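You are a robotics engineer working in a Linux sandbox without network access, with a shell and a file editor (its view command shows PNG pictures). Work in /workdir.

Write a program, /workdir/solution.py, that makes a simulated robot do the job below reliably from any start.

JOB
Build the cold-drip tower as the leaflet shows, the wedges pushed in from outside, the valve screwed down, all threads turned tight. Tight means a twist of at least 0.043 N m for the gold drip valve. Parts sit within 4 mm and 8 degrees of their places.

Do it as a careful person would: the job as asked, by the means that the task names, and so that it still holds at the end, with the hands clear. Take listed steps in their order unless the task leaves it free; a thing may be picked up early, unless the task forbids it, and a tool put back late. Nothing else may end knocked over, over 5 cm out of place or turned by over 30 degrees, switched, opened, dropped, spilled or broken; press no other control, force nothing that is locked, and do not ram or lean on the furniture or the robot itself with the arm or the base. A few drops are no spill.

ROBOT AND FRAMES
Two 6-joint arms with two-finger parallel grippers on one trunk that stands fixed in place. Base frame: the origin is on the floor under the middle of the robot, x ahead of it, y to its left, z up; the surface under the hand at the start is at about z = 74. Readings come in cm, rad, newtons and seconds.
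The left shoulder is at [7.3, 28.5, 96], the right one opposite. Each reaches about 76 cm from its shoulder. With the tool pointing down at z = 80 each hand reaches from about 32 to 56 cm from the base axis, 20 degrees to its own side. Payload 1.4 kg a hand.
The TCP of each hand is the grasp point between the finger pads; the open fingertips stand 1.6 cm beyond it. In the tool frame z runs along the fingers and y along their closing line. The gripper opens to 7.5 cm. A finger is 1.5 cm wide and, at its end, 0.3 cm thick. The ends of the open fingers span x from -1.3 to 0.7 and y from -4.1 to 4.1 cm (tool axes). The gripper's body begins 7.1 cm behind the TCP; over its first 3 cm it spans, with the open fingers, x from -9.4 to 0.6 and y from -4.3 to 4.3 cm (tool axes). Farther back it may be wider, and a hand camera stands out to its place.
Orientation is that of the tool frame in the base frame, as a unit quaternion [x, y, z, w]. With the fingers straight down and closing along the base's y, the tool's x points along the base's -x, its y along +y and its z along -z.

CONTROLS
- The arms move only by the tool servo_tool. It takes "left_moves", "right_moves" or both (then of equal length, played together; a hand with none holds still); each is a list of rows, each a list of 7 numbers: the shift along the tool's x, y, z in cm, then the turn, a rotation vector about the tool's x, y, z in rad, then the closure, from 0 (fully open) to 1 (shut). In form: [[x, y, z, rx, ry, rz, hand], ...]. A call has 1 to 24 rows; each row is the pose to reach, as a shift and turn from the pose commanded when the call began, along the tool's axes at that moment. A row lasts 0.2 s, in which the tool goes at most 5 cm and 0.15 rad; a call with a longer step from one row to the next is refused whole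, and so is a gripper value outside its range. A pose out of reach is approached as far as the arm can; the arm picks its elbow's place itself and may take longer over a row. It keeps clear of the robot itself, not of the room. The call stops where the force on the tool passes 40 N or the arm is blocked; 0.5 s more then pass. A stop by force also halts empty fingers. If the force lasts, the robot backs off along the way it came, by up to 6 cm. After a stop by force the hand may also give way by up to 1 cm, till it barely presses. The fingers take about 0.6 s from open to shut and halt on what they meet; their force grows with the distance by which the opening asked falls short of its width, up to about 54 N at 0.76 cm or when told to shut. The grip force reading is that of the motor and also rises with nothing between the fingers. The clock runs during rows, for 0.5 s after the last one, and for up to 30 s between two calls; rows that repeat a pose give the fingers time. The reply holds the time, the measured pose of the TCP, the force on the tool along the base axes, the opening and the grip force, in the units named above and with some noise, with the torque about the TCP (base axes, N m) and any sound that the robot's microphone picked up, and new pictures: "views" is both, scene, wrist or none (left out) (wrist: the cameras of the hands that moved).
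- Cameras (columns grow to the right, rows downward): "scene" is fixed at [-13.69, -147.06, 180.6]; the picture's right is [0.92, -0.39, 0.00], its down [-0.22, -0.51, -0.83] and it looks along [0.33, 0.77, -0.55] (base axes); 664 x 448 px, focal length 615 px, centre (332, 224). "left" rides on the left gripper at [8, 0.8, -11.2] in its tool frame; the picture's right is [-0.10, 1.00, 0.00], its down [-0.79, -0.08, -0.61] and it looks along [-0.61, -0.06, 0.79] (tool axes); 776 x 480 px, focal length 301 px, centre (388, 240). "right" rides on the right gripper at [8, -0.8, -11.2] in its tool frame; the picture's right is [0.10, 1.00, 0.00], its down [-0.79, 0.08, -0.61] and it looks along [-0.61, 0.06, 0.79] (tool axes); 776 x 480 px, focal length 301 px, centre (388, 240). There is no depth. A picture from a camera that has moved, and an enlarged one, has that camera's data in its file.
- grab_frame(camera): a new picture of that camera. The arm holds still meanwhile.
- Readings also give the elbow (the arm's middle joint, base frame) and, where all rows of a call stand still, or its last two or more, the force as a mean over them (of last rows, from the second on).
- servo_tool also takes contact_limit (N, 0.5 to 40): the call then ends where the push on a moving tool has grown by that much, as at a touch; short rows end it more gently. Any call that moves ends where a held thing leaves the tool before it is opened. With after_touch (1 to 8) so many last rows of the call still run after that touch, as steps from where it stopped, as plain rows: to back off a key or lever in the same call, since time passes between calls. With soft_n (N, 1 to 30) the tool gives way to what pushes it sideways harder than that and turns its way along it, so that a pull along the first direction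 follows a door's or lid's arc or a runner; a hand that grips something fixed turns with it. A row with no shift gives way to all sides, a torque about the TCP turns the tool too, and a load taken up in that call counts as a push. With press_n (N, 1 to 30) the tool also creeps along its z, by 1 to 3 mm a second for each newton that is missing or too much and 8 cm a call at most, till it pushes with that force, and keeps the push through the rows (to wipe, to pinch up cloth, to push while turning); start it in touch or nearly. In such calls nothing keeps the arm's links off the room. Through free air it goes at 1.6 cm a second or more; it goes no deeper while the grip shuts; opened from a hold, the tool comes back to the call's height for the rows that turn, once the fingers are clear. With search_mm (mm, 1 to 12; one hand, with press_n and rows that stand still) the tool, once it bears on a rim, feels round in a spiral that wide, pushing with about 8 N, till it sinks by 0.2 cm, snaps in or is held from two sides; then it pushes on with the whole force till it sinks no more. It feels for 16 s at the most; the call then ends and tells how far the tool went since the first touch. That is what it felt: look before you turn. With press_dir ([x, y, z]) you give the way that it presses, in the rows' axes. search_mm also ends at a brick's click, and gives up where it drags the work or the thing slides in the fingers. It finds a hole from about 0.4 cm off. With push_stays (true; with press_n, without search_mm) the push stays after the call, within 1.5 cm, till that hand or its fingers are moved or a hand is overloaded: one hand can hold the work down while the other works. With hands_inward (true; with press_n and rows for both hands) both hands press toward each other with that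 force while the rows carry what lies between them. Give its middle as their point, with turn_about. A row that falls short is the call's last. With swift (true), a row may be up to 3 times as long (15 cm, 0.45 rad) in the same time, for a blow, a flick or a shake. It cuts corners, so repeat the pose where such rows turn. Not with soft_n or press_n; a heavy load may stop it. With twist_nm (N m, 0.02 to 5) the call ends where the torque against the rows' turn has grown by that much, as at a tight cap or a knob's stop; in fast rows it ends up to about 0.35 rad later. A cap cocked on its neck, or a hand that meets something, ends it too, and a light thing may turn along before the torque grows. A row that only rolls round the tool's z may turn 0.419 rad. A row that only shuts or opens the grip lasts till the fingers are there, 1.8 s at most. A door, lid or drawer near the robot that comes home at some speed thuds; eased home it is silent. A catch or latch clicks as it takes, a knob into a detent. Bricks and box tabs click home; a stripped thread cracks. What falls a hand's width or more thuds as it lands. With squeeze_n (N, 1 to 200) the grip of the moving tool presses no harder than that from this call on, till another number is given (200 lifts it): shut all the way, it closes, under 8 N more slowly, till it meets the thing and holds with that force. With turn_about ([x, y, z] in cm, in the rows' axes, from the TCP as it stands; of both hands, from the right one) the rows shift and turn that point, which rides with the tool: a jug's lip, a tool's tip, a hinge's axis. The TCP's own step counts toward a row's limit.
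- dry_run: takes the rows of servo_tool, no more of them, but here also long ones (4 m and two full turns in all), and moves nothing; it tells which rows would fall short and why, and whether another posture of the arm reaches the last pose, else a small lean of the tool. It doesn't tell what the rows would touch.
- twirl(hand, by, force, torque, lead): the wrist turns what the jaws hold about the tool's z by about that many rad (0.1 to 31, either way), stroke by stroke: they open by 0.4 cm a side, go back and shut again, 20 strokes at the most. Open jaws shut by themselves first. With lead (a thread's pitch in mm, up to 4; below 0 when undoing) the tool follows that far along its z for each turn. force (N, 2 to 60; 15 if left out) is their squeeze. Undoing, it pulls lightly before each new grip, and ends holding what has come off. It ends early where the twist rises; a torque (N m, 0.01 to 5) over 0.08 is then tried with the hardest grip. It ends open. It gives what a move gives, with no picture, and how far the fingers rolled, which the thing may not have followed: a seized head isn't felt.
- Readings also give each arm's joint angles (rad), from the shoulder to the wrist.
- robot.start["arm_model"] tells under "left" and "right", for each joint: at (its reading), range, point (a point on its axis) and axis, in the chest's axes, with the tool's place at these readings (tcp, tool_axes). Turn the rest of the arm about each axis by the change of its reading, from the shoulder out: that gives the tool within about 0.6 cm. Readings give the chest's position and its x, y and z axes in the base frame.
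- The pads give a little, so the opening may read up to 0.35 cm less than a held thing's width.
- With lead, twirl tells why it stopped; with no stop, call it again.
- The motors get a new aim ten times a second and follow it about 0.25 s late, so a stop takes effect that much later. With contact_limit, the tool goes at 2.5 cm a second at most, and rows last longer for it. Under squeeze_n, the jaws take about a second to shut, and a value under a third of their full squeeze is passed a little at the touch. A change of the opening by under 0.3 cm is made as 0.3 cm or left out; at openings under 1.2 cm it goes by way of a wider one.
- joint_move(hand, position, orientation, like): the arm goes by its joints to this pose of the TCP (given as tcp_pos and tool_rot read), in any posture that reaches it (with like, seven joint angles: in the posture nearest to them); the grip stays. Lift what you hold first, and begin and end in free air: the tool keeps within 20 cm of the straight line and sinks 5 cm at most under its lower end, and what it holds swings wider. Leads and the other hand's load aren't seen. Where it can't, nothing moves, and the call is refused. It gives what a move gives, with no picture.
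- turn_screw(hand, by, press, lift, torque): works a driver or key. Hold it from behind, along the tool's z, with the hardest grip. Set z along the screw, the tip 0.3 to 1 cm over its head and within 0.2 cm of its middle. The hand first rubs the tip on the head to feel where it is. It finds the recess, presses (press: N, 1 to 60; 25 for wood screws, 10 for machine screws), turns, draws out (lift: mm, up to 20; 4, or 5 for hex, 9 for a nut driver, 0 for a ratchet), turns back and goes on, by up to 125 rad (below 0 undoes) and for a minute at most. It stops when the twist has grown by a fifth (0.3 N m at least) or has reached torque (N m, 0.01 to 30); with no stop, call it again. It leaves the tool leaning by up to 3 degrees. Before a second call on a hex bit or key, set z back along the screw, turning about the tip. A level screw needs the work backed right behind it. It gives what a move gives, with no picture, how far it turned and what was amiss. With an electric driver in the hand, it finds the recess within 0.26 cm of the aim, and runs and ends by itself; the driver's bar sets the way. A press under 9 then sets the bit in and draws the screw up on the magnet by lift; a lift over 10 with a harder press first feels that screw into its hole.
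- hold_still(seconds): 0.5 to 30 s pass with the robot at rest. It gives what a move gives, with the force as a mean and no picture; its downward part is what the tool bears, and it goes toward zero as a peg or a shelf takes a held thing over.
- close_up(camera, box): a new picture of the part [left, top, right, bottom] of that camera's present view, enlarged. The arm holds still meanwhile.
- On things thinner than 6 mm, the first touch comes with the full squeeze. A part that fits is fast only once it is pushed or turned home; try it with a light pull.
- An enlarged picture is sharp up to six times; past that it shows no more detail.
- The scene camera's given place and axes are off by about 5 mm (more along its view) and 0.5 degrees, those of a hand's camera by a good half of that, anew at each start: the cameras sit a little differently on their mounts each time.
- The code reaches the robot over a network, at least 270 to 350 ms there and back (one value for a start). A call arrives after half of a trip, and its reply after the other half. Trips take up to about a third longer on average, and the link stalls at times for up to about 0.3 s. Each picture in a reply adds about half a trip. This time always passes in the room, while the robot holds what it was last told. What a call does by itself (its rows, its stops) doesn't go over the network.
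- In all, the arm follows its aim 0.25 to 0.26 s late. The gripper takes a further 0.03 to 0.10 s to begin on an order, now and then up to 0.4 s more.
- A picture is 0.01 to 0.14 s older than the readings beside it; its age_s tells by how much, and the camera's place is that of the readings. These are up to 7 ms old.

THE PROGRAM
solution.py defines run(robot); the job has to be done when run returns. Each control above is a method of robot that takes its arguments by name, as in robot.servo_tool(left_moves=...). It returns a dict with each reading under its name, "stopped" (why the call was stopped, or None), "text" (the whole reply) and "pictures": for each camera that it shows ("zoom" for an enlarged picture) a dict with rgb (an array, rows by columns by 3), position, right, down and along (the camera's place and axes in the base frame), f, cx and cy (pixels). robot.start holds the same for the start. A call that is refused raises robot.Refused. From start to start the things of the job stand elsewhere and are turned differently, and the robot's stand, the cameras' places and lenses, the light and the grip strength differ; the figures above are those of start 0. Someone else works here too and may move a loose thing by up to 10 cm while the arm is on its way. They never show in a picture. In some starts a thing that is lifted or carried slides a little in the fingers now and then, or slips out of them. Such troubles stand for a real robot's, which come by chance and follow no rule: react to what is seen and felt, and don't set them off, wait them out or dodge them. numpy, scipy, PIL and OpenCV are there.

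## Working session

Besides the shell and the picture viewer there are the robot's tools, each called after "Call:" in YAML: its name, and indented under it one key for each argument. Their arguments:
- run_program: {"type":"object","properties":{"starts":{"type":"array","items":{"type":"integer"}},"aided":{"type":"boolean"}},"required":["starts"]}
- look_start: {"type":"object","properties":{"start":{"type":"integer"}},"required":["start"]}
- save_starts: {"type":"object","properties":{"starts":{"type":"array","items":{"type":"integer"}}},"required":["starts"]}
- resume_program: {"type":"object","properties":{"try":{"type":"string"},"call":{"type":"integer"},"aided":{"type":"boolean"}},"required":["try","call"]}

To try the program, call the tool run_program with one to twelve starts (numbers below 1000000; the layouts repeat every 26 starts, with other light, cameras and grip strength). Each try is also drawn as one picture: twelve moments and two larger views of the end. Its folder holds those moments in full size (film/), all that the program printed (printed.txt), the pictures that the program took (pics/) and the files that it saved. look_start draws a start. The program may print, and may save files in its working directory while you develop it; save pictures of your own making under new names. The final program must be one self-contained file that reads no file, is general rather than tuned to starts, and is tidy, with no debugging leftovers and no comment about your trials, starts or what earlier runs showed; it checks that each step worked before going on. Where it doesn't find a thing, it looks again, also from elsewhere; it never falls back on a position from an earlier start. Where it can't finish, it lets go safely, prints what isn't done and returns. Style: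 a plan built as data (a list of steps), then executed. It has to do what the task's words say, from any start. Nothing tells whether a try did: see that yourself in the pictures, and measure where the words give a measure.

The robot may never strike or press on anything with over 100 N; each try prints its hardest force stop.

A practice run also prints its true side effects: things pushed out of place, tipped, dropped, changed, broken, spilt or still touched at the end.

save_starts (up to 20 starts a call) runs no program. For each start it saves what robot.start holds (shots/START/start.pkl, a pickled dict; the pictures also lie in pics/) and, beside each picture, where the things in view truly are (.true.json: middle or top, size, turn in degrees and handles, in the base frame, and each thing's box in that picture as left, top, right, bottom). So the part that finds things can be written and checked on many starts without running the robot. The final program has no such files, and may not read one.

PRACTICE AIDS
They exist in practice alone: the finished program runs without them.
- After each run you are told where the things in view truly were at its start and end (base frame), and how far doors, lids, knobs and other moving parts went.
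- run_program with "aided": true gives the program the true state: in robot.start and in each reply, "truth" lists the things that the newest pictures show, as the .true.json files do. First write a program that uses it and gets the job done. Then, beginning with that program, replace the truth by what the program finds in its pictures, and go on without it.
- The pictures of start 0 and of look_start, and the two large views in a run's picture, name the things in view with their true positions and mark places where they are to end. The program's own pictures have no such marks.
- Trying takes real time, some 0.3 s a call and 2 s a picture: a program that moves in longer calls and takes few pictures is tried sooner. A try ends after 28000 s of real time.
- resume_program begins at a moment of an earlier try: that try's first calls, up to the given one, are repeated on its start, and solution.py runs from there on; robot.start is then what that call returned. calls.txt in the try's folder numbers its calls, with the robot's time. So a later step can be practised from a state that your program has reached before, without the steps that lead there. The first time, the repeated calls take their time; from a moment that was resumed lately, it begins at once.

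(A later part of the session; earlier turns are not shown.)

```bash
cd /workdir && cat src/65_handling.py
```

```text
# ---------------------------------------------------------------- picking and placing

def obstacles(world, *without):
    return {thing: thing.pose for thing in world.things if thing not in without}


def clear_of(arm, space, tool, directions, least=0.0):
    """The nearest pose that is well clear of everything, by the roomiest straight way from a tool pose along one of some directions."""
    distances, best = np.arange(0, 16.1, 1.0), (-np.inf, tool)
    for rank, direction in enumerate(directions):
        tools = np.array([shifted(tool, distance * direction) for distance in distances])
        joints = arm.solve(tools)
        margin, room = arm.margin(joints), space.clearance(np.nan_to_num(joints))
        fine = np.cumprod((margin > min(0.02, margin[0] - 0.01)) & (room > min(room[0], 0.6) - 0.2))
        risk = np.cumsum(0.5 * np.exp(-np.maximum(room, 0) / 0.45) * (distances > 0))
        merit = np.minimum(room, 2.5) - risk - 0.02 * distances - 0.3 * np.maximum(least - distances, 0) - 0.25 * min(rank, 2)
        merit -= 99 * (1 - fine) + 2 * (room < 1)
        best = max(best, (merit.max(), tools[merit.argmax()]), key=lambda option: option[0])
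    return best[1]


def back_away(arm, least=0.0):
    """Draws a hand, with what it holds, straight back from what is near it."""
    for directions, distance in (([Z] if arm.held else [-arm.pose[:3, 2]], least), ([Z, -arm.pose[:3, 2], *level_ways(arm.pose)], 0)):
        goal = clear_of(arm, space_for(arm), arm.pose, directions, distance)
        if np.linalg.norm(difference(goal, arm.pose)) > 0.5:
            arm.glide(goal, 5.0, free=False)


def take_bearings(arm, besides=()):
    """Makes sure of where a hand is by the things that its camera sees; gives that view."""
    view = arm.world.picture(arm.camera)
    if not arm.world.landmarks(view, besides=besides):
        arm.tool.unsettle(0.015)
        arm.world.landmarks(view, besides=besides)
    return view


def sight(world, camera, thing, may_be_hidden=False):
    """Finds a thing near its believed place; a loose thing that is not there is forgotten."""
    for eye in (camera, world.scene):
        view = world.picture(eye, thing.surroundings())
        seen, loose = world.follow(view, thing, (1.5, 4, 9)), thing not in world.placed.values()
        if seen is not None:
            break
    if seen is None and may_be_hidden:
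        return
    if not seen or loose and world.misread(view, thing):
        if loose:
            world.forget(thing)
        raise Trouble(f'the {thing.kind} is not where it was')


def track_base(world):
    """Finds the tower's base near its believed place, or else wherever a camera shows it; tells whether it did."""
    base, cameras = world.placed['base'], [world.left.camera, world.right.camera, world.scene]
    if any(world.follow(world.picture(camera, base.surroundings(8)), base, (1, 5, 25)) for camera in cameras):
        return True
    before = base.pose
    for view in map(world.picture, cameras[::-1]):
        for guess in sightings(view, 'base', view.mask):
            yaw = yaw_of(before) + wrap(yaw_of(guess) - yaw_of(before), np.pi)
            base.put(None, resting('base', *guess[:2, 3], yaw), resting_doubt('base', guess))
            if world.follow(view, base, (1,), lenience=-0.2):
                return True
    base.put(None, before, resting_doubt('base', before))
    return False


def find_tower(world):
    """Makes sure that the tower stands where it is believed to."""
    before = world.placed['base'].pose
    if not track_base(world):
        raise Trouble('the tower is not to be seen')
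    if np.linalg.norm(difference(world.placed['base'].pose, before) * (1, 1, 1, 10, 10, 10)) > 1:
        raise Trouble('the tower has moved')


def roll_call(world, view, part):
    """Makes sure that the things around a part are where they were; one that was moved may now be in the hand's way."""
    views, base = [view], world.placed.get('base')
    for thing in world.things:
        missed_in_vain = np.linalg.norm(thing.middle - world.last_seen.get(thing.kind, 0)) < 1.5
        if thing is part or thing.parent or thing.kind in ('leaflet', 'rest') or missed_in_vain or not thing.certain:
            continue
        if np.linalg.norm((thing.middle - part.middle)[:2]) < 38:
            best = max(world.evidence(view, thing) for view in views)
            if best < 0.48 and not any(view.shows(view.project(thing.corners)[0]).all() for view in views[1:]):
                views.append(world.picture(world.scene, thing.surroundings(), 3.0))
                best = max(best, world.evidence(views[-1], thing))
            if 0 <= best < 0.42 and thing is base:
                find_tower(world)
            elif 0 <= best < 0.42:
                world.forget(thing)
                raise Trouble(f'the {thing.kind} has been moved')


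def steer(arm, frame, goal, look, weights, tries, free=True):
    """Moves an arm until a frame that rides on it is at a goal, and looks after each move; tells whether it got there."""
    for _ in range(tries):
        error = difference(goal(), frame.pose)
        if np.abs(weights @ error).max() > 5 and np.linalg.norm(error * (1, 1, 1, 10, 10, 10)) > 0.7:
            arm.glide(goal() @ inverse(frame.pose) @ arm.pose, 3.0, free)
        else:
            arm.trim(error, frame.pose[:3, 3], weights, free)
        look()
        if np.abs(weights @ difference(goal(), frame.pose)).max() < 1:
            return True
    return False


def tolerances(across, along, lean, yaw, way=Z):
    """Weights that bring an error of a pose below one where it is within these bounds."""
    return block_diag(np.eye(3) / across + np.outer(way, way) * (1 / along - 1 / across), np.diag([1 / lean, 1 / lean, 1 / yaw]))


def reach_for(arm, thing, grasp, opening):
    """Brings the open fingers around a thing."""
    world, tool = arm.world, thing.pose @ grasp.tool
    make_room(arm, arm.solve(tool))
    arm.grip(opening)
    travel(arm, arm.solve(clear_of(arm, space_for(arm), tool, [-tool[:3, 2]], least=8.0)))
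    roll_call(world, take_bearings(arm, [thing]), thing)
    sight(world, arm.camera, thing)
    planned, needed = space_for(arm, [thing]).clearance(np.nan_to_num(arm.solve(np.array([tool, thing.pose @ grasp.tool]))))
    if needed < min(planned, 0.3) - 0.7:
        raise Trouble(f'there is no room to take the {thing.kind} that way')
    for distance, across, tries, most in ((STANDOFF, 0.5, 1, 2.0), (2.2, 0.25, 3, 0.55), (0.0, 0.16, 4, 0.5)):
        if distance < np.linalg.norm(difference(thing.pose @ grasp.tool, arm.pose)[:3]) - 1 or not distance:
            steer(arm, arm.tool, lambda: backed(thing.pose @ grasp.tool, distance),
                  lambda: sight(world, arm.camera, thing, may_be_hidden=True), tolerances(across, across, 0.03, 0.03), tries)
            if np.linalg.norm(difference(backed(thing.pose @ grasp.tool, distance), arm.pose)[:3]) > most:
                raise Trouble(f'the fingers do not get to the {thing.kind}')


def close_on(arm, thing, grasp, squeeze):
    arm.grip(0.0, squeeze)
    if abs(arm.opening + 0.1 - grasp.width) > 0.5:
        arm.grip(opening_for(grasp))
        thing.loosen(doubt(0.5, 0.05))
        raise Trouble(f'the fingers missed the {thing.kind}')


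def pick(thing, move):
    """Takes a thing and lifts it clear."""
    arm, grasp = move.arm, move.grasp
    thing.local = thing.local @ move.turn
    reach_for(arm, thing, grasp, opening_for(grasp))
    close_on(arm, thing, grasp, SQUEEZES.get(thing.kind, 25))
    in_mortise = thing.kind == 'wedge' and thing.parent
    thing.attach(arm.tool)
    thing.local = shifted(thing.local, -(thing.local @ grasp.tool)[1, 3] * Y)
    thing.loosen(doubt(0.1, 0.02, yaw=0.35 if grasp.rough and thing.kind == 'wedge' else 0.02,
                       pivot=arm.pose[:3, 3] - thing.pose[:3, 3]))
    arm.take(thing, grasp)
    arm.world.fallen.discard(thing.kind)
    if in_mortise:
        arm.glide(shifted(arm.pose, -1.5 * thing.pose[:3, 0]), 3.0, free=False)
    arm.glide(shifted(arm.pose, 3 * Z), 3.0, free=False)
    back_away(arm)
    see_held(arm, first=True)


def may_have_slid(arm):
    arm.held.loosen(doubt(0.025, 0.004, pivot=arm.pose[:3, 3] - arm.held.pose[:3, 3]))


def view_held(arm):
    """A close view of what a hand holds, with room for a tall thing's having slid down."""
    thing = arm.held
    return arm.world.picture(arm.camera, np.vstack([thing.surroundings(0.3), thing.corners - 1.8 * (thing.kind in TALL) * Z]))


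def find_slide(arm, view):
    """Looks whether a tall thing hangs lower or higher between the fingers than believed; tells by how much."""
    def merit(fit):
        return fit.support + 0.4 * view.level_support(thing.shape, fit.pose)

    thing, pad = arm.held, carry(arm.pose, PAD)
    if thing.kind not in TALL:
        return 0.0
    so_far = max(pad[2] - carry(thing.pose @ arm.hold.tool, PAD)[2], 0)
    slides = np.arange(-round(2 * so_far) / 2, np.clip(thing.corners[:, 2].max() - pad[2] + 1.0, 1.0, 3.6), 0.5)
    swings = (0.0,) if view.source is arm.camera else np.linspace(-0.18, 0.18, 7)
    leeway = doubt(0.15, 0.02, rise=0.3, pivot=pad - thing.pose[:3, 3])
    starts = [about(pad, angle * arm.pose[:3, 1]) @ shifted(thing.pose, -slide * Z) for slide in slides for angle in swings]
    fit = max((arm.world.fit(view, thing.shape, start, leeway, thing)[0] for start in starts), key=merit)
    if np.linalg.norm(difference(fit.pose, thing.pose)[:3]) < 0.6 or fit.support < 0.35 or merit(fit) < 1.17 and not thing.shape.clear:
        return 0.0
    slide = np.linalg.norm(carry(fit.pose @ inverse(thing.pose), pad) - pad)
    thing.put(arm.tool, fit.pose, leeway)
    return slide


def find_swing(arm, view):
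    """Looks whether a long thing has swung about the fingers' closing line."""
    def fit_at(angle):
        return arm.world.fit(view, thing.shape, about(pad, angle * arm.pose[:3, 1]) @ thing.pose, leeway, thing)[0]

    thing, pad = arm.held, carry(arm.pose, PAD)
    if thing.kind in ('valve', 'base', *SHELVES):
        leeway = doubt(0.25, 0.03, pivot=pad - thing.pose[:3, 3])
        needed = max(fit_at(0.0).support + 0.08, 0.75)
        best = max(map(fit_at, np.linspace(-0.24, 0.24, 13) if needed < 0.9 else [0.0]), key=lambda fit: fit.support)
        if best.support > needed and best.length > 8:
            thing.put(arm.tool, best.pose, leeway)


def see_held(arm, first=False):
    """Measures how a thing sits in the fingers, and makes sure that they hold it well.

    An upright shows only its edge to the hand's camera; after the first look, its sliding is left to the other hand's."""
    may_have_slid(arm)
    view = view_held(arm)
    slide = find_slide(arm, view) if first or arm.held.kind != 'upright' else 0.0
    find_swing(arm, view)
    if (arm.world.follow(view, arm.held) is False or slide > 1.1) and arm.held.kind != 'upright':
        arm.slip()


def set_back(arm):
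    """Sets a thing that is badly held back where it was taken."""
    thing, before = arm.held, arm.taken_at @ inverse(arm.hold.tool)
    goal = shifted(arm.taken_at, max((before - arm.taken_at @ thing.local)[2, 3] - 0.2, 0.3) * Z)
    if np.linalg.norm(difference(goal, arm.pose) * (1, 1, 0, 10, 10, 10)) > 2:
        travel(arm, arm.solve(clear_of(arm, space_for(arm), goal, [Z], least=4.0)))
    arm.glide(goal, 3.0, free=False)
    arm.release(opening_for(arm.hold))
    thing.put(None, before, doubt(0.6, 0.02, rise=0.2, yaw=0.2))


def mend_hold(arm):
    """Sees to a thing that has slipped: it has left the fingers, or they have caught it again."""
    arm.world.call('hold_still', seconds=1.5)
    arm.world.fallen.add(arm.held.kind)
    arm.gripped = arm.opening
    if arm.opening < 0.25:
        arm.world.forget(arm.held)
        return arm.release(0.0)
    find_slide(arm, view_held(arm))
    if arm.held.kind != 'upright':
        set_back(arm)
    arm.slipped = False


def vantages(arm, focus):
    """Postures, and their camera poses, from which a point shows clear of the fingers."""
    joints = np.random.default_rng(1).uniform((-1.9, -0.8, -1.0, -2.6, -1.3, -1.9), (1.9, 1.6, 1.35, -0.2, 1.3, 1.9), (30000, 6))
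    joints[0] = arm.joints
    cameras = arm.tool.outer @ chain(joints)[:, 6] @ arm.camera.local
    rays = focus - cameras[:, :3, 3]
    right, down, ahead = (rays[:, None] @ cameras[:, :3, :3])[:, 0].T
    distance = np.linalg.norm(rays, axis=1)
    dip = -rays[:, 2] / distance
    usable = (distance > 17) & (distance < 48) & (dip > 0.14) & (dip < 0.75) & (np.abs(right) < ahead - 6) & (down > 5 - 0.78 * ahead)
    usable &= (down < -0.15 * ahead - 3) | (down < 0.1 * ahead) & (np.abs(right) > 0.35 * ahead + 5)
    return joints[usable], cameras[usable]


def promise(view, shape, where, foci):
    """The information about a shape's pose, about the middle of some points, that close pictures of these would give."""
    points, tangents, length = view.edges(shape, where, gap=2.0, most=120)
    near = cdist(carry(where, points), foci).min(1) < 6
    if near.sum() < 4:
        return np.zeros((6, 6))
    slope = view.normals(shape, where, points[near], tangents[near])[2]
    slope[:, 3:6] += cross(where[:3, 3] - foci.mean(0), slope[:, :3])
    blur = 0.15 + 0.025 * view.focal / np.linalg.norm(foci.mean(0) - view.camera[:3, 3])
    return size_aside(slope.T @ slope * min(length / len(points), 25 / near.sum()) / blur ** 2)


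def watch_from_aside(arm, foci, part, entry, supports, postures):
    """Takes an arm's camera to where it best measures a part, at an entry pose, against its supports.

    The other arm is going to pass the postures.  Tells whether there is such a place."""
    world, busy, focus = arm.world, arm.world.other(arm), foci.mean(0)
    joints, cameras = vantages(arm, focus)
    centres, radii = busy.balls(postures[-1])
    ray = unit(focus - carry(busy.tool.outer @ chain(postures[-1])[0, 6], busy.camera.local[:3, 3]))
    rays = focus - cameras[:, :3, 3]
    merits = (np.linalg.norm(cross(ray, unit(rays) * (1, 1, 0)), axis=1) + 0.5) / np.sqrt(np.linalg.norm(rays, axis=1))
    merits *= np.exp(-0.06 * np.abs(joints - arm.joints).sum(1)) * (space_for(arm).clearance(joints, 4.0) > 3.5)
    known = np.linalg.inv(9 * part.doubt_from(supports[0], part.pose[:3, 3]) + doubt(0.1, 0.01))
    poses, options = {**obstacles(world), part: entry}, []
    for i in itertools.islice((i for i in np.argsort(-merits) if merits[i] and apart(arm, joints[i], busy, postures) > 7), 50):
        view = View(arm.camera.lens, cameras[i])
        view.balls, promises = np.column_stack([centres[0], np.maximum(radii, 0.3)]), []
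        for thing in (part, *supports):
            view.solids = [(other.shape, where) for other, where in poses.items() if other is not thing]
            promises.append(promise(view, thing.shape, poses[thing], foci))
        own, place = promises[0], sum(promises[1:]) + np.linalg.inv(doubt(0.3, 0.006))
        left = np.diag(np.linalg.inv(known + own @ np.linalg.solve(own + place, place)))
        options.append((left @ (1, 1, 0.5, 9, 9, 9 * (not part.shape.round)) / np.sqrt(merits[i]), i))
    for _, i in sorted(options)[:3]:
        try:
            travel(arm, joints[i])
            return True
        except Blocked:
            continue
    return False


class Seating:
    """Steers a part, which an arm holds, into a seat."""

    def __init__(self, arm, thing, seat):
        self.arm, self.seat, self.world, self.thing = arm, seat, arm.world, thing
        self.supports = self.world.all('rack') if seat.name == 'the rack' else [self.world.placed[name] for name in seat.on]
        self.cameras, self.offset, self.mouth = [arm.camera], np.zeros(3), seat.gates[0][0]
        self.near_enough, self.misses = 0.45 if self.mouth > 2 and not seat.short else 0.3, 0

    def goal(self, out, lift=0.0):
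        return shifted(seat_pose(self.seat, self.world.poses(), out), self.offset + lift * Z)

    def way(self):
        return self.goal(0)[:3, :3] @ self.seat.way

    def out(self):
        """How far the part still is from home."""
        return (self.thing.pose[:3, 3] - self.goal(0)[:3, 3]) @ self.way()

    def aside(self):
        """How far the part is from the line along which it is to go home."""
        return np.linalg.norm(cross(self.thing.pose[:3, 3] - self.goal(0)[:3, 3], self.way()))

    def hang(self):
        """How far the higher of a shelf's slots is above its middle."""
        return SLOT_AT * abs(self.thing.pose[2, 0]) * (self.seat.on == UPRIGHTS)

    def caught(self):
        """Whether a wedge or the valve is so far in that drawing it back could drag the tower along."""
        return self.seat.short > 0 and self.out() < 1.75 * self.seat.short + 0.3 and self.aside() < 0.6

    def dropped_in(self):
        """Whether the part has left the fingers where it can only fall into its seat."""
        return self.arm.has_lost_hold() and self.way()[2] > 0.9 and self.out() < self.mouth + 0.8 and self.aside() < 0.6

    def tool_at(self, out, lift=0.0):
        return self.goal(out, lift) @ inverse(self.thing.local)

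    def foci(self, out):
        """Where the part, some way out, meets each of its supports."""
        if self.seat.on == UPRIGHTS:
            return np.array([carry(support.pose @ self.seat.local, out * Z) for support in self.supports])
        return self.goal(out)[None, :3, 3]

    def follow_part(self, view, steadied):
        """Observes the part; one that is not where it should be may have swung or slid in the fingers."""
        upright = self.thing.kind == 'upright'
        seen = self.world.follow(view, self.thing, (1, 3) if steadied else (1, 3, 7), lenience=-0.08 if steadied and upright else 0.0)
        if seen is False and self.arm.held and not (upright and view.source is self.arm.camera):
            (find_slide if upright else find_swing)(self.arm, view)
        return seen

    def look(self):
        """Measures the part and its supports in close views from each camera; tells whether the part was seen."""
        if self.arm.held:
            may_have_slid(self.arm)
        for support in self.supports:
            support.jostle()
        mouths = self.foci(min(self.out(), self.mouth))
        offset = self.thing.pose[:3, 3] + 1.5 * self.way() - mouths.mean(0)
        reach = np.vstack([np.eye(3), -np.eye(3)]) * (4.5 if self.supports else self.thing.shape.radius + 3)
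        supports_seen, part_seen = [], []
        for camera, mouth in itertools.product(self.cameras, mouths):
            view = self.world.picture(camera, np.vstack([mouth + reach, mouth + offset + reach]))
            supports_seen += [self.world.follow(view, support, (1,) if support.shape.clear else (1, 3)) for support in self.supports]
            part_seen.append(self.follow_part(view, steadied=self.arm.held and camera is not self.arm.camera and part_seen[0]))
        if False in supports_seen and True not in supports_seen:
            find_tower(self.world)
        lost, unconfirmed = (False in seen and True not in seen for seen in (part_seen, part_seen[-len(mouths):]))
        self.misses = self.misses + 1 + lost if lost or unconfirmed else 0
        if self.arm.held and self.misses > 4:
            raise Trouble(f'the {self.thing.kind} is not to be seen in the fingers')
        return True in part_seen

    def call_observer(self, observer, entry, postures):
        """Has a free hand's camera look on while the other arm passes some postures."""
        if watch_from_aside(observer, self.foci(self.mouth), self.thing, entry, self.supports, postures):
            take_bearings(observer, [self.thing])
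            self.cameras += [observer.camera] * (observer.camera not in self.cameras)

    def approach(self):
        """Carries the part to near the seat's mouth, where both hands' cameras see it."""
        arm, world, seat, thing = self.arm, self.world, self.seat, self.thing
        hold = arm.hold._replace(tool=inverse(thing.local))
        costs = giving_costs(arm, seat, world.poses(), obstacles(world, thing), [hold])[0]
        if costs.min() > 2 * TOO_COSTLY:
            raise Awkward(f'the {thing.kind} cannot go into its place as it is held')
        thing.local = thing.local @ inverse(turns_of(thing.kind)[costs.argmin()])
        hover = self.tool_at(self.mouth + 0.5, HOVER)
        start = clear_of(arm, Space(arm, obstacles(world, thing), load=load_of(arm)), hover, [Z, self.way(), -hover[:3, 2], *level_ways(hover)])
        postures = arm.solve(np.array([start, backed(self.tool_at(seat.short), STANDOFF), self.tool_at(seat.short), self.tool_at(self.mouth)]))
        postures = postures[np.isfinite(postures).all(1)]
        make_room(arm, postures)
        travel(arm, arm.solve(start))
        see_held(arm)
        roll_call(world, take_bearings(arm, [thing]), thing)
        self.look()
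        if self.supports:
            self.call_observer(world.other(arm), self.goal(self.mouth + 0.3), postures)
            self.look()

    def weights(self, across, along):
        shape = self.thing.shape
        reach = max(shape.high[0], 2.5)
        lean = np.clip(across / max(reach, shape.high[2] / 2), 0.015, 0.05)
        return tolerances(across, along, lean, 0.2 if shape.round else max(across / reach, 0.01), self.way())

    def go(self, out, across, along, tries, free, lift=0.0):
        return steer(self.arm, self.thing, lambda: self.goal(out, lift), self.look, self.weights(across, along), tries, free)

    def drop_through(self, gate, across, end, free):
        """Passes an upright gate by the shoulder alone, from a start on the slanted line along which that moves the part."""
        arm = self.arm
        slant = jacobian(arm.tool.outer @ arm.tool.frames, self.thing.pose[:3, 3])[:, 1]
        weights = self.weights(across, 0.2)
        weights[:, 2] += weights @ (np.eye(6)[2] - slant / slant[2])
        steer(arm, self.thing, lambda: nudged(self.goal(gate), 0.4 * slant / slant[2]), self.look, weights, 8, free)
        for beyond in (0.0, 0.0, 0.4):
            if not beyond or self.out() + self.hang() < gate - 0.07:
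                arm.jog(np.eye(6)[1] * (end - beyond - self.out() - self.hang()) / slant[2], free=False)
                self.look()
            if self.out() + self.hang() < end + 0.25:
                return True
        return False

    def slide_through(self, gate, across, end, free):
        """Passes a level gate along the shelf that leads to it."""
        if self.out() < gate + 0.1:
            self.go(gate + 0.4, 0.3, 0.25, 2, free)
        self.go(gate + 0.4, 0.2, 0.25, 3, free, lift=0.45)
        self.go(gate + 0.3, across, 0.2, 6, free=False)
        return self.advance(end, across)

    def advance(self, out, across):
        """Goes on along the way, past guides that may touch; tells whether the part came along."""
        first = self.out() - (0.9 if self.out() - out > 2.2 and self.seat.on == UPRIGHTS else 0)
        for stage in np.linspace(first, out, 2 + int(abs(first - out) / 3)):
            for _ in range(3):
                if self.out() > stage + 0.2 and self.hang() < 0.25:
                    self.go(stage, across, 0.1, 1, free=False)
            if self.out() + self.hang() > stage + 0.7:
                return False
        return self.out() < out + self.near_enough - 0.02 and self.aside() < 0.8

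    def enter(self):
        """Lines the part up at each gate and moves it through; where it sticks, it draws back and tries a little aside."""
        gates, way, held_as = self.seat.gates, self.way(), self.thing.local
        through = self.drop_through if way[2] > 0.9 else self.slide_through
        self.go(self.mouth + 0.5, 0.3, 0.4, 3, free=True, lift=HOVER)
        for (gate, across), end in zip(gates, [later + 0.4 for later, _ in gates[1:]] + [self.seat.short + 0.02]):
            for attempt in range(8):
                spread = min(across + 0.06, 0.16) * np.sqrt(max(attempt - 1, 0))
                self.offset = spread * turn(way * attempt * 2.4) @ unit(cross(way, np.ones(3)))
                passed = through(gate, across, max(gate - 0.4, end), gate == self.mouth and not attempt) and self.advance(end, 0.15)
                if passed or self.caught() or not self.supports and self.out() < 0.8:
                    break
                swung = self.thing.kind in SHELVES and np.linalg.norm(difference(self.thing.local, held_as)[3:]) > 0.12
                if swung or attempt == (7 if self.supports else 1):
                    raise Trouble(f'the {self.thing.kind} does not go into its place')

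    def withdraw(self):
        """Draws the part straight back out of its seat; tells whether it has come free."""
        def inside():
            return self.out() < self.mouth and self.aside() < 2

        with contextlib.suppress(Trouble):
            if inside():
                self.arm.glide(shifted(self.arm.pose, (self.mouth + 0.8 - self.out() + self.hang()) * self.way()), 3.0, free=False)
        return not inside()

    def look_from_aside(self):
        """Takes one hand's camera, and if need be the other's, to where it sees the part; tells whether one did."""
        for arm in (self.arm, self.world.other(self.arm)):
            self.call_observer(arm, self.thing.pose, self.world.other(arm).joints[None])
            if self.look():
                return True
        return False

    def check(self, short):
        """Makes sure that the part, once let go, sits in its seat or no more than some way short of it."""
        world, thing, seen = self.world, self.thing, self.look() and not self.misses
        if not seen and self.out() > short + 1:
            thing.put(thing.parent, self.goal(0), doubt(0.2, 0.03))
        if not (seen or self.supports and self.look_from_aside()):
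            if thing not in world.placed.values():
                world.forget(thing)
            raise Trouble(f'the {thing.kind} is not to be seen in its place')
        error = difference(self.goal(np.clip(self.out(), 0, short)), thing.pose)
        astray = abs(error[:3] @ self.way()) > self.near_enough + 0.02 or self.aside() > (0.7 if self.mouth > 2 else 0.35)
        if self.supports and astray or np.linalg.norm(error[3:5]) > (15 if short else 6) * DEG:
            raise Trouble(f'the {thing.kind} does not sit in its place')
        if len(self.seat.on) == 1 and not short:
            thing.slot = self.seat.local if thing.kind == 'upright' else None
            firmness = np.linalg.inv(doubt(0.08, 0.01, rise=0.02, yaw=1.0 if thing.shape.round else 0.02))
            slope = thing.slope(thing.pose[:3, 3]) - self.supports[0].slope(thing.pose[:3, 3])
            world.belief.update(slope, firmness, firmness @ error)


def let_go(arm, onto=None):
    thing = arm.held
    arm.release(opening_for(arm.hold, letting_go=True))
    thing.attach(onto)
    thing.loosen(doubt(0.12, 0.02))


def place(arm, seat):
    """Puts what an arm holds into a seat and draws the hand back."""
    world, thing, seating = arm.world, arm.held, Seating(arm, arm.held, seat)
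    seating.approach()
    try:
        seating.enter()
    except Trouble:
        if seating.dropped_in():
            thing.put(arm.tool, seating.goal(seat.short), doubt(0.3, 0.03))
        elif not seating.caught() and seating.withdraw():
            raise
    seating.offset = np.zeros(3)
    let_go(arm, world.placed['base'] if seat.on else None)
    back_away(arm)
    seating.check(1.75 * seat.short)
    if seat.on:
        world.placed[seat.name] = thing
```

```bash
cd /workdir && cat src/52_grasps.py src/50_planning.py
```

```text
# ---------------------------------------------------------------- ways to hold the parts, and their seats

Grasp = namedtuple('Grasp', 'tool width cost spare rough', defaults=(1.5, False))
Grasp.__doc__ = """The tool's pose in a part's frame, the part's width there, a penalty, and how much wider the fingers open.
A rough grasp may turn the part, and only serves to bring it to a better spot."""
PAD = np.array([0.1, 0, 1.0])
TILTS, BACK_TILTS, LEVEL_TILTS = (-15, 0, 10, 20, 30, 38, 45, 50), (-42, -28), (-105, -85, -62, 75, 90, 105)
STANDOFF, HOVER, KNOB_OPENING = 5.0, 1.2, 5.0


def pinch(point, heading, tilt, width, cost=0.0):
    axes = tool_axes(heading * DEG, tilt * DEG)
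    return Grasp(pose(point - axes @ PAD, axes), width, cost)


def pinches(lowest, width, tilts=BACK_TILTS + TILTS, x=0.0, headings=(0,), cost=0.0):
    """Grasps whose fingertips come down to a height on the part; those that show it from aside are preferred."""
    return [pinch((x, 0, lowest + 0.6 * np.cos(tilt * DEG) + 0.55 * np.sin(abs(tilt) * DEG)), heading, tilt, width,
                  cost + abs(tilt - 25) / 100) for tilt in tilts for heading in headings]


def slot_pinches(lowest, width, tilts, x, cost=0.0):
    """Grasps along a board with one fingertip in a slot; a finger that leans on its slanted side is set off the middle."""
    return [grasp._replace(tool=grasp.tool @ pose(0.5 * (tilt <= 0) * X), spare=0.8)
            for tilt in tilts for grasp in pinches(lowest, width, [tilt], x, (90, -90), cost)]


def roughly(grasps):
    return [grasp._replace(rough=True) for grasp in grasps]


def long_pinches(lowest, width):
    """Grasps of a far vessel with the very tips of the fingers, as flat as the camera under them allows."""
    return [Grasp(flat_pose(0, 0, heading * DEG, 0) @ grasp.tool, width, 4 + 4 * short, rough=True) for short in (0.9, 1.2, 1.5)
            for grasp in pinches(lowest, width, [51 + 4 * lowest - short], -short) for heading in (0, 5, 10)]


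END_PINCHES = roughly(pinches(0.3, 5.8, (-15, 0, 20, 40), x=8.2, cost=4.0) + pinches(0.3, 5.8, (-30, -15, 0, 20), x=4.0, cost=3.0)
                      + pinches(0.3, 5.8, (-42, -28, -14), cost=2.5) + slot_pinches(0.35, 4.42, (-12, 0), x=4.32, cost=4.0))
GRASPS = {
    'base': slot_pinches(0.7, 2.63, (1, 10, 20, 30, 38, 45), x=9.19),
    'upright': [pinch((0, 0, height), heading, tilt, width, cost + tilt / 100) for heading, width, cost in ((90, 1.2, 0.0), (0, 3.6, 4.0))
                for height, tilt in ((19.5, 10), (19, 25), (17.5, 40), (16, 55), (14, 70), (13, 85))],
    'short shelf': pinches(0.25, 5.8, (0, 4, 8), x=-4.5) + pinches(0.25, 5.8, (20, 35, 45), x=-3.0)
    + pinches(0.3, 5.8, (47, 50), x=-8.3, cost=0.5) + slot_pinches(0.35, 4.42, (10, 22, 35), x=4.32, cost=2.0) + END_PINCHES
    + roughly(slot_pinches(0.25, 1.15, (-24, -12, 0, 15), x=8.43, cost=5.0)),
    'long shelf': pinches(0.25, 5.8, TILTS[:7]) + pinches(0.25, 5.8, TILTS[1:7], x=-3.5, cost=0.3)
    + slot_pinches(0.45, 4.42, (22,), x=4.32, cost=3.0) + END_PINCHES,
    'wedge': pinches(0.3, 1.6, x=-1.0) + pinches(0.7, 1.6, TILTS[1:7], x=-1.4, headings=(180,), cost=0.6)
    + pinches(1.0, 2.0, TILTS[1:7], x=-1.0, headings=(90, -90), cost=3.0)
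    + roughly(pinches(0.9, 2.05, (-42, -28, -14, 0, 20, 38, 50), -1.0, range(0, 360, 20), 5.0)),
    'dish': pinches(0.62, 5.8),
    'carafe': pinches(2.3, 5.0) + long_pinches(2.9, 5.0),
    'collar': pinches(0.7, 4.8),
    'brewing glass': pinches(3.4, 5.6, BACK_TILTS + TILTS + (60,)) + pinches(3.7, 5.6, LEVEL_TILTS, cost=4.0) + long_pinches(3.9, 5.6),
    'basket': pinches(3.9, 5.6, BACK_TILTS + TILTS + (60,)) + pinches(3.7, 5.6, LEVEL_TILTS, cost=4.0) + long_pinches(3.55, 5.6),
    'spreader': pinches(0.65, 1.56),
    'blue glass': pinches(3.2, 5.6, TILTS) + pinches(4.2, 5.6, BACK_TILTS + TILTS + (60,), cost=0.5)
    + pinches(4.0, 5.6, LEVEL_TILTS, cost=4.0) + long_pinches(5.0, 5.6),
    'lid': pinches(0.8, 5.6),
    'valve': [pinch(KNOB * Z, 0, tilt, 2.6) for tilt in (60, 72, 84, 96, 108, 120, 130, -45, -60, -75, -90)],
}
CLAMPS = pinches(0.95, 3.2, TILTS[1:] + (60,), x=-0.4, headings=(90, -90))
TALL = ('upright', 'carafe', 'brewing glass', 'blue glass')
SQUEEZES = {'base': 60, 'upright': 35, 'short shelf': 45, 'long shelf': 45}

UPRIGHTS = ('first upright', 'second upright')
Seat = namedtuple('Seat', 'name kind on local gates way short', defaults=(Z, 0.0))
Seat.__doc__ = """A part's place: its pose in the frames of the parts it sits on, and the way out of it.  Each gate is a
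distance along that way where the fit gets narrower, with the error that may be left there; short is where it is let go."""


def seat_pose(seat, poses, out=0.0):
    """The pose of a part some way out of its seat; poses maps the names of the parts in place to their poses."""
    local = seat.local @ pose(out * seat.way)
    if seat.on == UPRIGHTS:
        a, b = (carry(poses[name], local[:3, 3]) for name in UPRIGHTS)
        return pose((a + b) / 2, turn(Z * np.arctan2(b[1] - a[1], b[0] - a[0])))
    if len(seat.on) == 2:
        shelf, post = (poses[name] for name in seat.on)
        local = shifted(local, carry(inverse(shelf) @ post, (UPPER_SHOULDER + 1.6) * Z) * (1, 1, 0))
    return poses[seat.on[0]] @ local if seat.on else local


def on_table(kind, x, y, yaw):
    where = resting(kind, x, y, yaw)
    where[2, 3] = TABLE if kind != 'valve' else where[2, 3]
    return Seat('the table', kind, (), where, ((0.3, 0.4),), where[2, :3])


def turns_of(kind):
    """The turns about its own axis that leave a part as it was."""
    count = 24 if SHAPES[kind].round else KINDS[kind].turns
    return np.array([flat_pose(0, 0, 2 * np.pi * i / count, 0) for i in range(count)])


def opening_for(grasp, letting_go=False):
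    return min(grasp.width + (0.8 if letting_go else grasp.spare), FULL_OPENING)


def backed(tools, distance):
    return tools @ pose(-distance * Z)


def blinded(arm, tools):
    """Whether the robot's deck hides the goal from a hand's camera on its way to these tool poses."""
    goals = tools[..., :3, 3]
    rays = (backed(tools, 10.0) @ arm.camera.local)[..., :3, 3] - goals
    share = (DECK.high[2] - goals[..., 2]) / np.maximum(rays[..., 2], 0.1)
    return (share > 0) & (share < 1) & (goals[..., 0] + share * rays[..., 0] < DECK.high[0] + 0.8)


def strain_of(arm, tools, room, margin):
    """What tool poses cost for little room, little margin in the joints, a blocked view and likeness to poses that went wrong."""
    snags = sum(np.exp(-(((tools - snag)[..., :3, :] * (2, 2, 2, 0.15)) ** 2).sum((-1, -2))) for snag in arm.snags)
    return 6 * np.exp(-np.maximum(room, -1) / 0.35) + 4 * np.exp(-np.maximum(margin, -0.2) / 0.06) + 3 * snags + 12 * blinded(arm, tools)


def grasp_costs(arm, kind, grasps, stations, things, letting_go=False, exact=False):
    """What each grasp and turn costs for a part that passes some poses and is taken or left at the first of them.

    things maps obstacles to their poses."""
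    tools = np.array(stations) @ (turns_of(kind) @ np.array([grasp.tool for grasp in grasps])[:, None])[:, :, None]
    joints = arm.solve(np.concatenate([tools, backed(tools[:, :, :1], STANDOFF / 2), backed(tools[:, :, :1], STANDOFF)], 2))
    margin, room = arm.margin(joints).min(2), np.full(tools.shape[:2], -1.0)
    for i, grasp in enumerate(grasps):
        possible = margin[i] > -0.05
        if possible.any() and not (exact and grasp.rough):
            space = Space(arm, things, opening_for(grasp, letting_go))
            room[i, possible] = space.clearance(joints[i, possible], 2.5, wary=True).reshape(possible.sum(), -1).min(1)
    return strain_of(arm, tools[:, :, 0], room, margin) + [[grasp.cost / 2] for grasp in grasps]


def taking_costs(arm, thing, where, things):
    return grasp_costs(arm, thing.kind, GRASPS[thing.kind], [where, shifted(where, 3 * Z)], things)


def giving_costs(arm, seat, poses, things, grasps=None):
    stations = [seat_pose(seat, poses, out) for out in np.linspace(seat.short, seat.gates[0][0] + 0.5, 3)]
    stations.append(shifted(stations[-1], HOVER * Z))
    return grasp_costs(arm, seat.kind, grasps or GRASPS[seat.kind], stations, things, letting_go=True, exact=bool(seat.on))


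def clamping_costs(arm, wedge, things):
    return grasp_costs(arm, 'wedge', CLAMPS, [wedge], things)[:, 0]


def best_stroke(arms, valve, things):
    """The cost, the arm, the grasp and the angle of the best way to turn the knob of a valve at a pose."""
    options, step = [], 10
    for arm, tilt in itertools.product(arms, (10, 20, 30, 40, 50, 60)):
        grasps = pinches(7.45, 2.6, [tilt], headings=range(0, -480, -step))
        tools = valve @ np.array([grasp.tool for grasp in grasps])
        joints = arm.solve(np.array([tools, pose(0.8 * Z) @ tools, backed(tools, 3.0)]))
        margin = arm.margin(joints).min(0)
        fine = margin > 0.1
        if fine.any():
            fine[fine] = Space(arm, things, KNOB_OPENING).clearance(joints[0, fine]) > 1.5
        for first in range(360 // step):
            span = max(np.cumprod(fine[first:first + 13]).sum() - 1, 0) * step
            options.append((240 / (span + 10) + tilt / 60 - min(margin[first], 0.4), arm, grasps[first], span * DEG))
    return min(options, key=lambda option: option[0])


Move = namedtuple('Move', 'cost arm grasp turn')
TOO_COSTLY = 7.0


def best_move(arms, kind, taking, giving):
    """The best arm, grasp and turn to take a part with, from each arm's costs at the two ends."""
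    totals = np.array([a.min(1) + b.min(1) for a, b in zip(taking, giving)])
    side, grasp = np.unravel_index(totals.argmin(), totals.shape)
    return Move(totals.min(), arms[side], GRASPS[kind][grasp], turns_of(kind)[taking[side][grasp].argmin()])


SEATS = {seat.name: seat for seat in (
    Seat('first upright', 'upright', ('base',), pose((-SLOT_AT, 0, 0.4)), ((1.6, 0.07),)),
    Seat('second upright', 'upright', ('base',), pose((SLOT_AT, 0, 0.4)), ((1.6, 0.07),)),
    Seat('dish', 'dish', ('base',), pose(1.55 * Z), ((0.45, 0.09),)),
    Seat('carafe', 'carafe', ('dish',), pose(0.4 * Z), ((1.1, 0.12),)),
    Seat('collar', 'collar', ('carafe',), pose(5.4 * Z), ((0.8, 0.07),)),
    Seat('short shelf', 'short shelf', UPRIGHTS, pose(LOWER_SHOULDER * Z), ((12.6, 0.09), (9.5, 0.1))),
    Seat('brewing glass', 'brewing glass', ('short shelf',), pose(-1.4 * Z), ((2.6, 0.15),)),
    Seat('basket', 'basket', ('brewing glass',), pose(1.46 * Z), ((3.84, 0.25), (1.04, 0.12))),
    Seat('spreader', 'spreader', ('basket',), pose(4.05 * Z), ((0.65, 0.12),)),
    Seat('long shelf', 'long shelf', UPRIGHTS, pose(UPPER_SHOULDER * Z), ((3.1, 0.09),)),
    Seat('first wedge', 'wedge', ('long shelf', 'first upright'), flat_pose(-0.6, 0, 0, 1.28), ((2.4, 0.07),), -X, 1.0),
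    Seat('second wedge', 'wedge', ('long shelf', 'second upright'), flat_pose(0.6, 0, np.pi, 1.28), ((2.4, 0.07),), -X, 1.0),
    Seat('blue glass', 'blue glass', ('long shelf',), pose(-1.4 * Z), ((2.6, 0.15),)),
    Seat('lid', 'lid', ('blue glass',), pose(6.78 * Z), ((0.72, 0.06),)),
    Seat('valve', 'valve', ('lid',), pose(-5.18 * Z), ((6.95, 0.1),), Z, 0.25),
)}


# ---------------------------------------------------------------- keeping clear

DECK = Shape([box(-25, 16.5, 43, 78.6, 88.0)], lines=box_lines(-25, 16.5, 43, 78.6, 88.0))
TRUNK = Shape([*DECK.boxes, box(-25, 11, 43, 70, 79), box(-25, 7, 7, 70, 170)], lines=box_lines(-25, 16.5, 43, 70, 170))
SHOULDER_ROOM, TRUNK_GUARD, CRUISING_HEIGHT = 8.5, 0.5, 9.0
JOINT_LEVERS = np.array([45, 45, 45, 30, 22, 16])


class Space:
    """The room as one arm meets it, with a given opening and load; things maps each obstacle to its pose."""

    def __init__(self, arm, things, opening=None, load=None, other=None):
        self.arm, self.opening, self.load = arm, opening, load
        self.solids = [(thing.shape, inverse(where)) for thing, where in things.items()]
        self.other = other.balls(other.joints, load=load_of(other)) if other else None

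    def clearance(self, joints, enough=3.0, wary=False):
        """The least distance to anything for each row of joint angles, told up to enough.

        A wary count makes less of the distances of what is not steered by sight: all but the fingertips and the load."""
        centres, radii = self.arm.balls(joints, self.opening, self.load)
        gaps = np.minimum(centres[..., 2] - TABLE - radii, enough)
        hand = slice(len(radii) - sum(map(len, LINK_BALLS.values())))
        own = np.linalg.norm(centres[:, hand, :2] - self.arm.tool.outer[:2, 3], axis=2) - SHOULDER_ROOM - radii[hand]
        gaps[:, hand] = np.minimum(gaps[:, hand], np.minimum(own, self.from_guard(joints, centres[:, hand]) - radii[hand]))
        low, high = centres.min((0, 1)), centres.max((0, 1))
        for shape, back in self.solids + [(TRUNK, np.eye(4))]:
            middle = back[:3, :3].T @ (shape.middle - back[:3, 3])
            if np.linalg.norm(middle - np.clip(middle, low, high)) > shape.radius + enough + 4:
                continue
            local = centres @ back[:3, :3].T + back[:3, 3]
            near = np.maximum(shape.low - local, local - shape.high).max(2) < enough + radii
            gaps[near] = np.minimum(gaps[near], shape.distance(local[near]) - np.broadcast_to(radii, near.shape)[near])
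        if self.other:
            for centre, radius in zip(*coarse(self.other[0][0], self.other[1])):
                gaps = np.minimum(gaps, np.linalg.norm(centres - centre, axis=2) - radii - radius - 1.5)
        return (gaps * np.where(wary & (radii > 0.45), 0.6, 1.0)).min(1)

    def from_guard(self, joints, points):
        """How far rows of points of the hand are from the zone about the trunk that the robot, going by its readings, keeps out of."""
        arm, result, near = self.arm, np.full(points.shape[:2], np.inf), (points[..., 0] < 25) & (points[..., 2] < 97)
        rows = near.any(1)
        if rows.any():
            joints = np.reshape(joints, (-1, 6))[rows]
            as_read = arm.nominal_shoulder @ chain(arm.tool.readings_for(joints))[:, 6] @ np.linalg.inv(arm.tool.outer @ chain(joints)[:, 6])
            points = points[rows] @ as_read[:, :3, :3].swapaxes(1, 2) + as_read[:, None, :3, 3]
            result[near] = TRUNK.distance(points[near[rows]]) - TRUNK_GUARD
        return result

    def height(self, joints):
        """How far the lowest point is above the table, for each row of joint angles."""
        centres, radii = self.arm.balls(joints, self.opening, self.load)
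        return (centres[..., 2] - radii).min(1) - TABLE

    def passable(self, a, b, clear):
        """Whether all postures on the straight way between two are clear."""
        path = np.linspace(a, b, 3 + int(np.abs(b - a) @ JOINT_LEVERS / 2.0))
        return clear(path[::4]) and clear(path)

    def route(self, goal, widening):
        """Postures to pass on a way to the goal that keeps clear of what is known, and above what may not be.

        The room that it keeps grows, from what there is at its ends, at the rate of widening."""
        start = self.arm.joints
        ends = np.array([start, goal])
        room, height = self.clearance(ends) - 0.15, self.height(ends) - 0.3

        def clear(path):
            away = np.linalg.norm((path[:, None] - ends) * JOINT_LEVERS, axis=2)
            return ((self.height(path) >= np.minimum((height + 0.2 * np.maximum(away - 8, 0)).min(1), CRUISING_HEIGHT)).all()
                    and (self.clearance(path) >= np.minimum((room + widening * np.maximum(away - 3, 0)).min(1), 2.2)).all())

        if self.passable(start, goal, clear):
            return [goal]
        random, trees = self.arm.world.random, [[(start, None)], [(goal, None)]]
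        for attempt in range(450):
            if attempt == 40:
                for tree in trees:
                    tree += self.escapes(tree[0], clear)
            grown, other = trees[attempt % 2], trees[1 - attempt % 2]
            share, wildness = random.uniform() ** 2, 0.1 + attempt % 150 / 200
            near = grown[random.integers(len(grown)) * (attempt > 40)][0]
            via = near + share * (other[0][0] - near) + wildness * random.normal(size=6) * (1, 1, 1, 1, 0.5, 1)
            via += random.uniform() * np.array([0, -0.7, 0.5, 0, 0, 0])
            if self.arm.margin(via[None])[0] < 0.02 or not clear(via[None]):
                continue
            links = [min(tree, key=lambda node: np.abs(node[0] - via).sum()) for tree in (grown, other)]
            if not self.passable(links[0][0], via, clear):
                continue
            grown.append((via, links[0]))
            if self.passable(via, links[1][0], clear):
                way = branch(grown[-1])[::-1] + branch(links[1])
                return self.shortened(way[::-1] if attempt % 2 else way, clear)
        raise Blocked(f'there is no clear way for the {self.arm.side} arm')

    def escapes(self, root, clear):
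        """Nodes of the postures that straight moves of the tool lead to from a root's posture."""
        nodes, tool = [], self.arm.tool.outer @ chain(root[0])[0, 6]
        for direction in [Z, -tool[:3, 2], *level_ways(tool), *unit(np.array(level_ways(tool)) + Z)]:
            node = root
            for via in self.arm.solve(np.array([shifted(tool, distance * direction) for distance in (3, 6, 10, 15, 20)])):
                if self.arm.margin(via[None])[0] < 0.02 or not self.passable(node[0], via, clear):
                    break
                node = (via, node)
                nodes.append(node)
        return nodes

    def shortened(self, way, clear):
        result = [0]
        while result[-1] < len(way) - 1:
            result.append(next(i for i in range(len(way) - 1, result[-1], -1)
                               if i == result[-1] + 1 or self.passable(way[result[-1]], way[i], clear)))
        return [way[i] for i in result[1:]]


def level_ways(tool):
    """Level directions, square and oblique to the fingers' closing line."""
    return [turn(Z * angle) @ unit(tool[:3, 1] * (1, 1, 0)) for angle in np.arange(8) * np.pi / 4]


def branch(node):
    return [node[0]] + (branch(node[1]) if node[1] else [])


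def coarse(centres, radii):
    """Fewer, larger balls that cover the given ones."""
    result, left = [], np.ones(len(radii), bool)
    while left.any():
        i = np.flatnonzero(left)[radii[left].argmax()]
        reach = np.linalg.norm(centres - centres[i], axis=1) + radii
        covered = left & (reach <= max(radii[i], 3.0) + 0.5)
        result.append((centres[i], reach[covered].max()))
        left &= ~covered
    return map(np.array, zip(*result))


def load_of(arm):
    """Points of what an arm holds, in its tool's frame."""
    return carry(arm.held.local, arm.held.shape.hull) if arm.held else None
```

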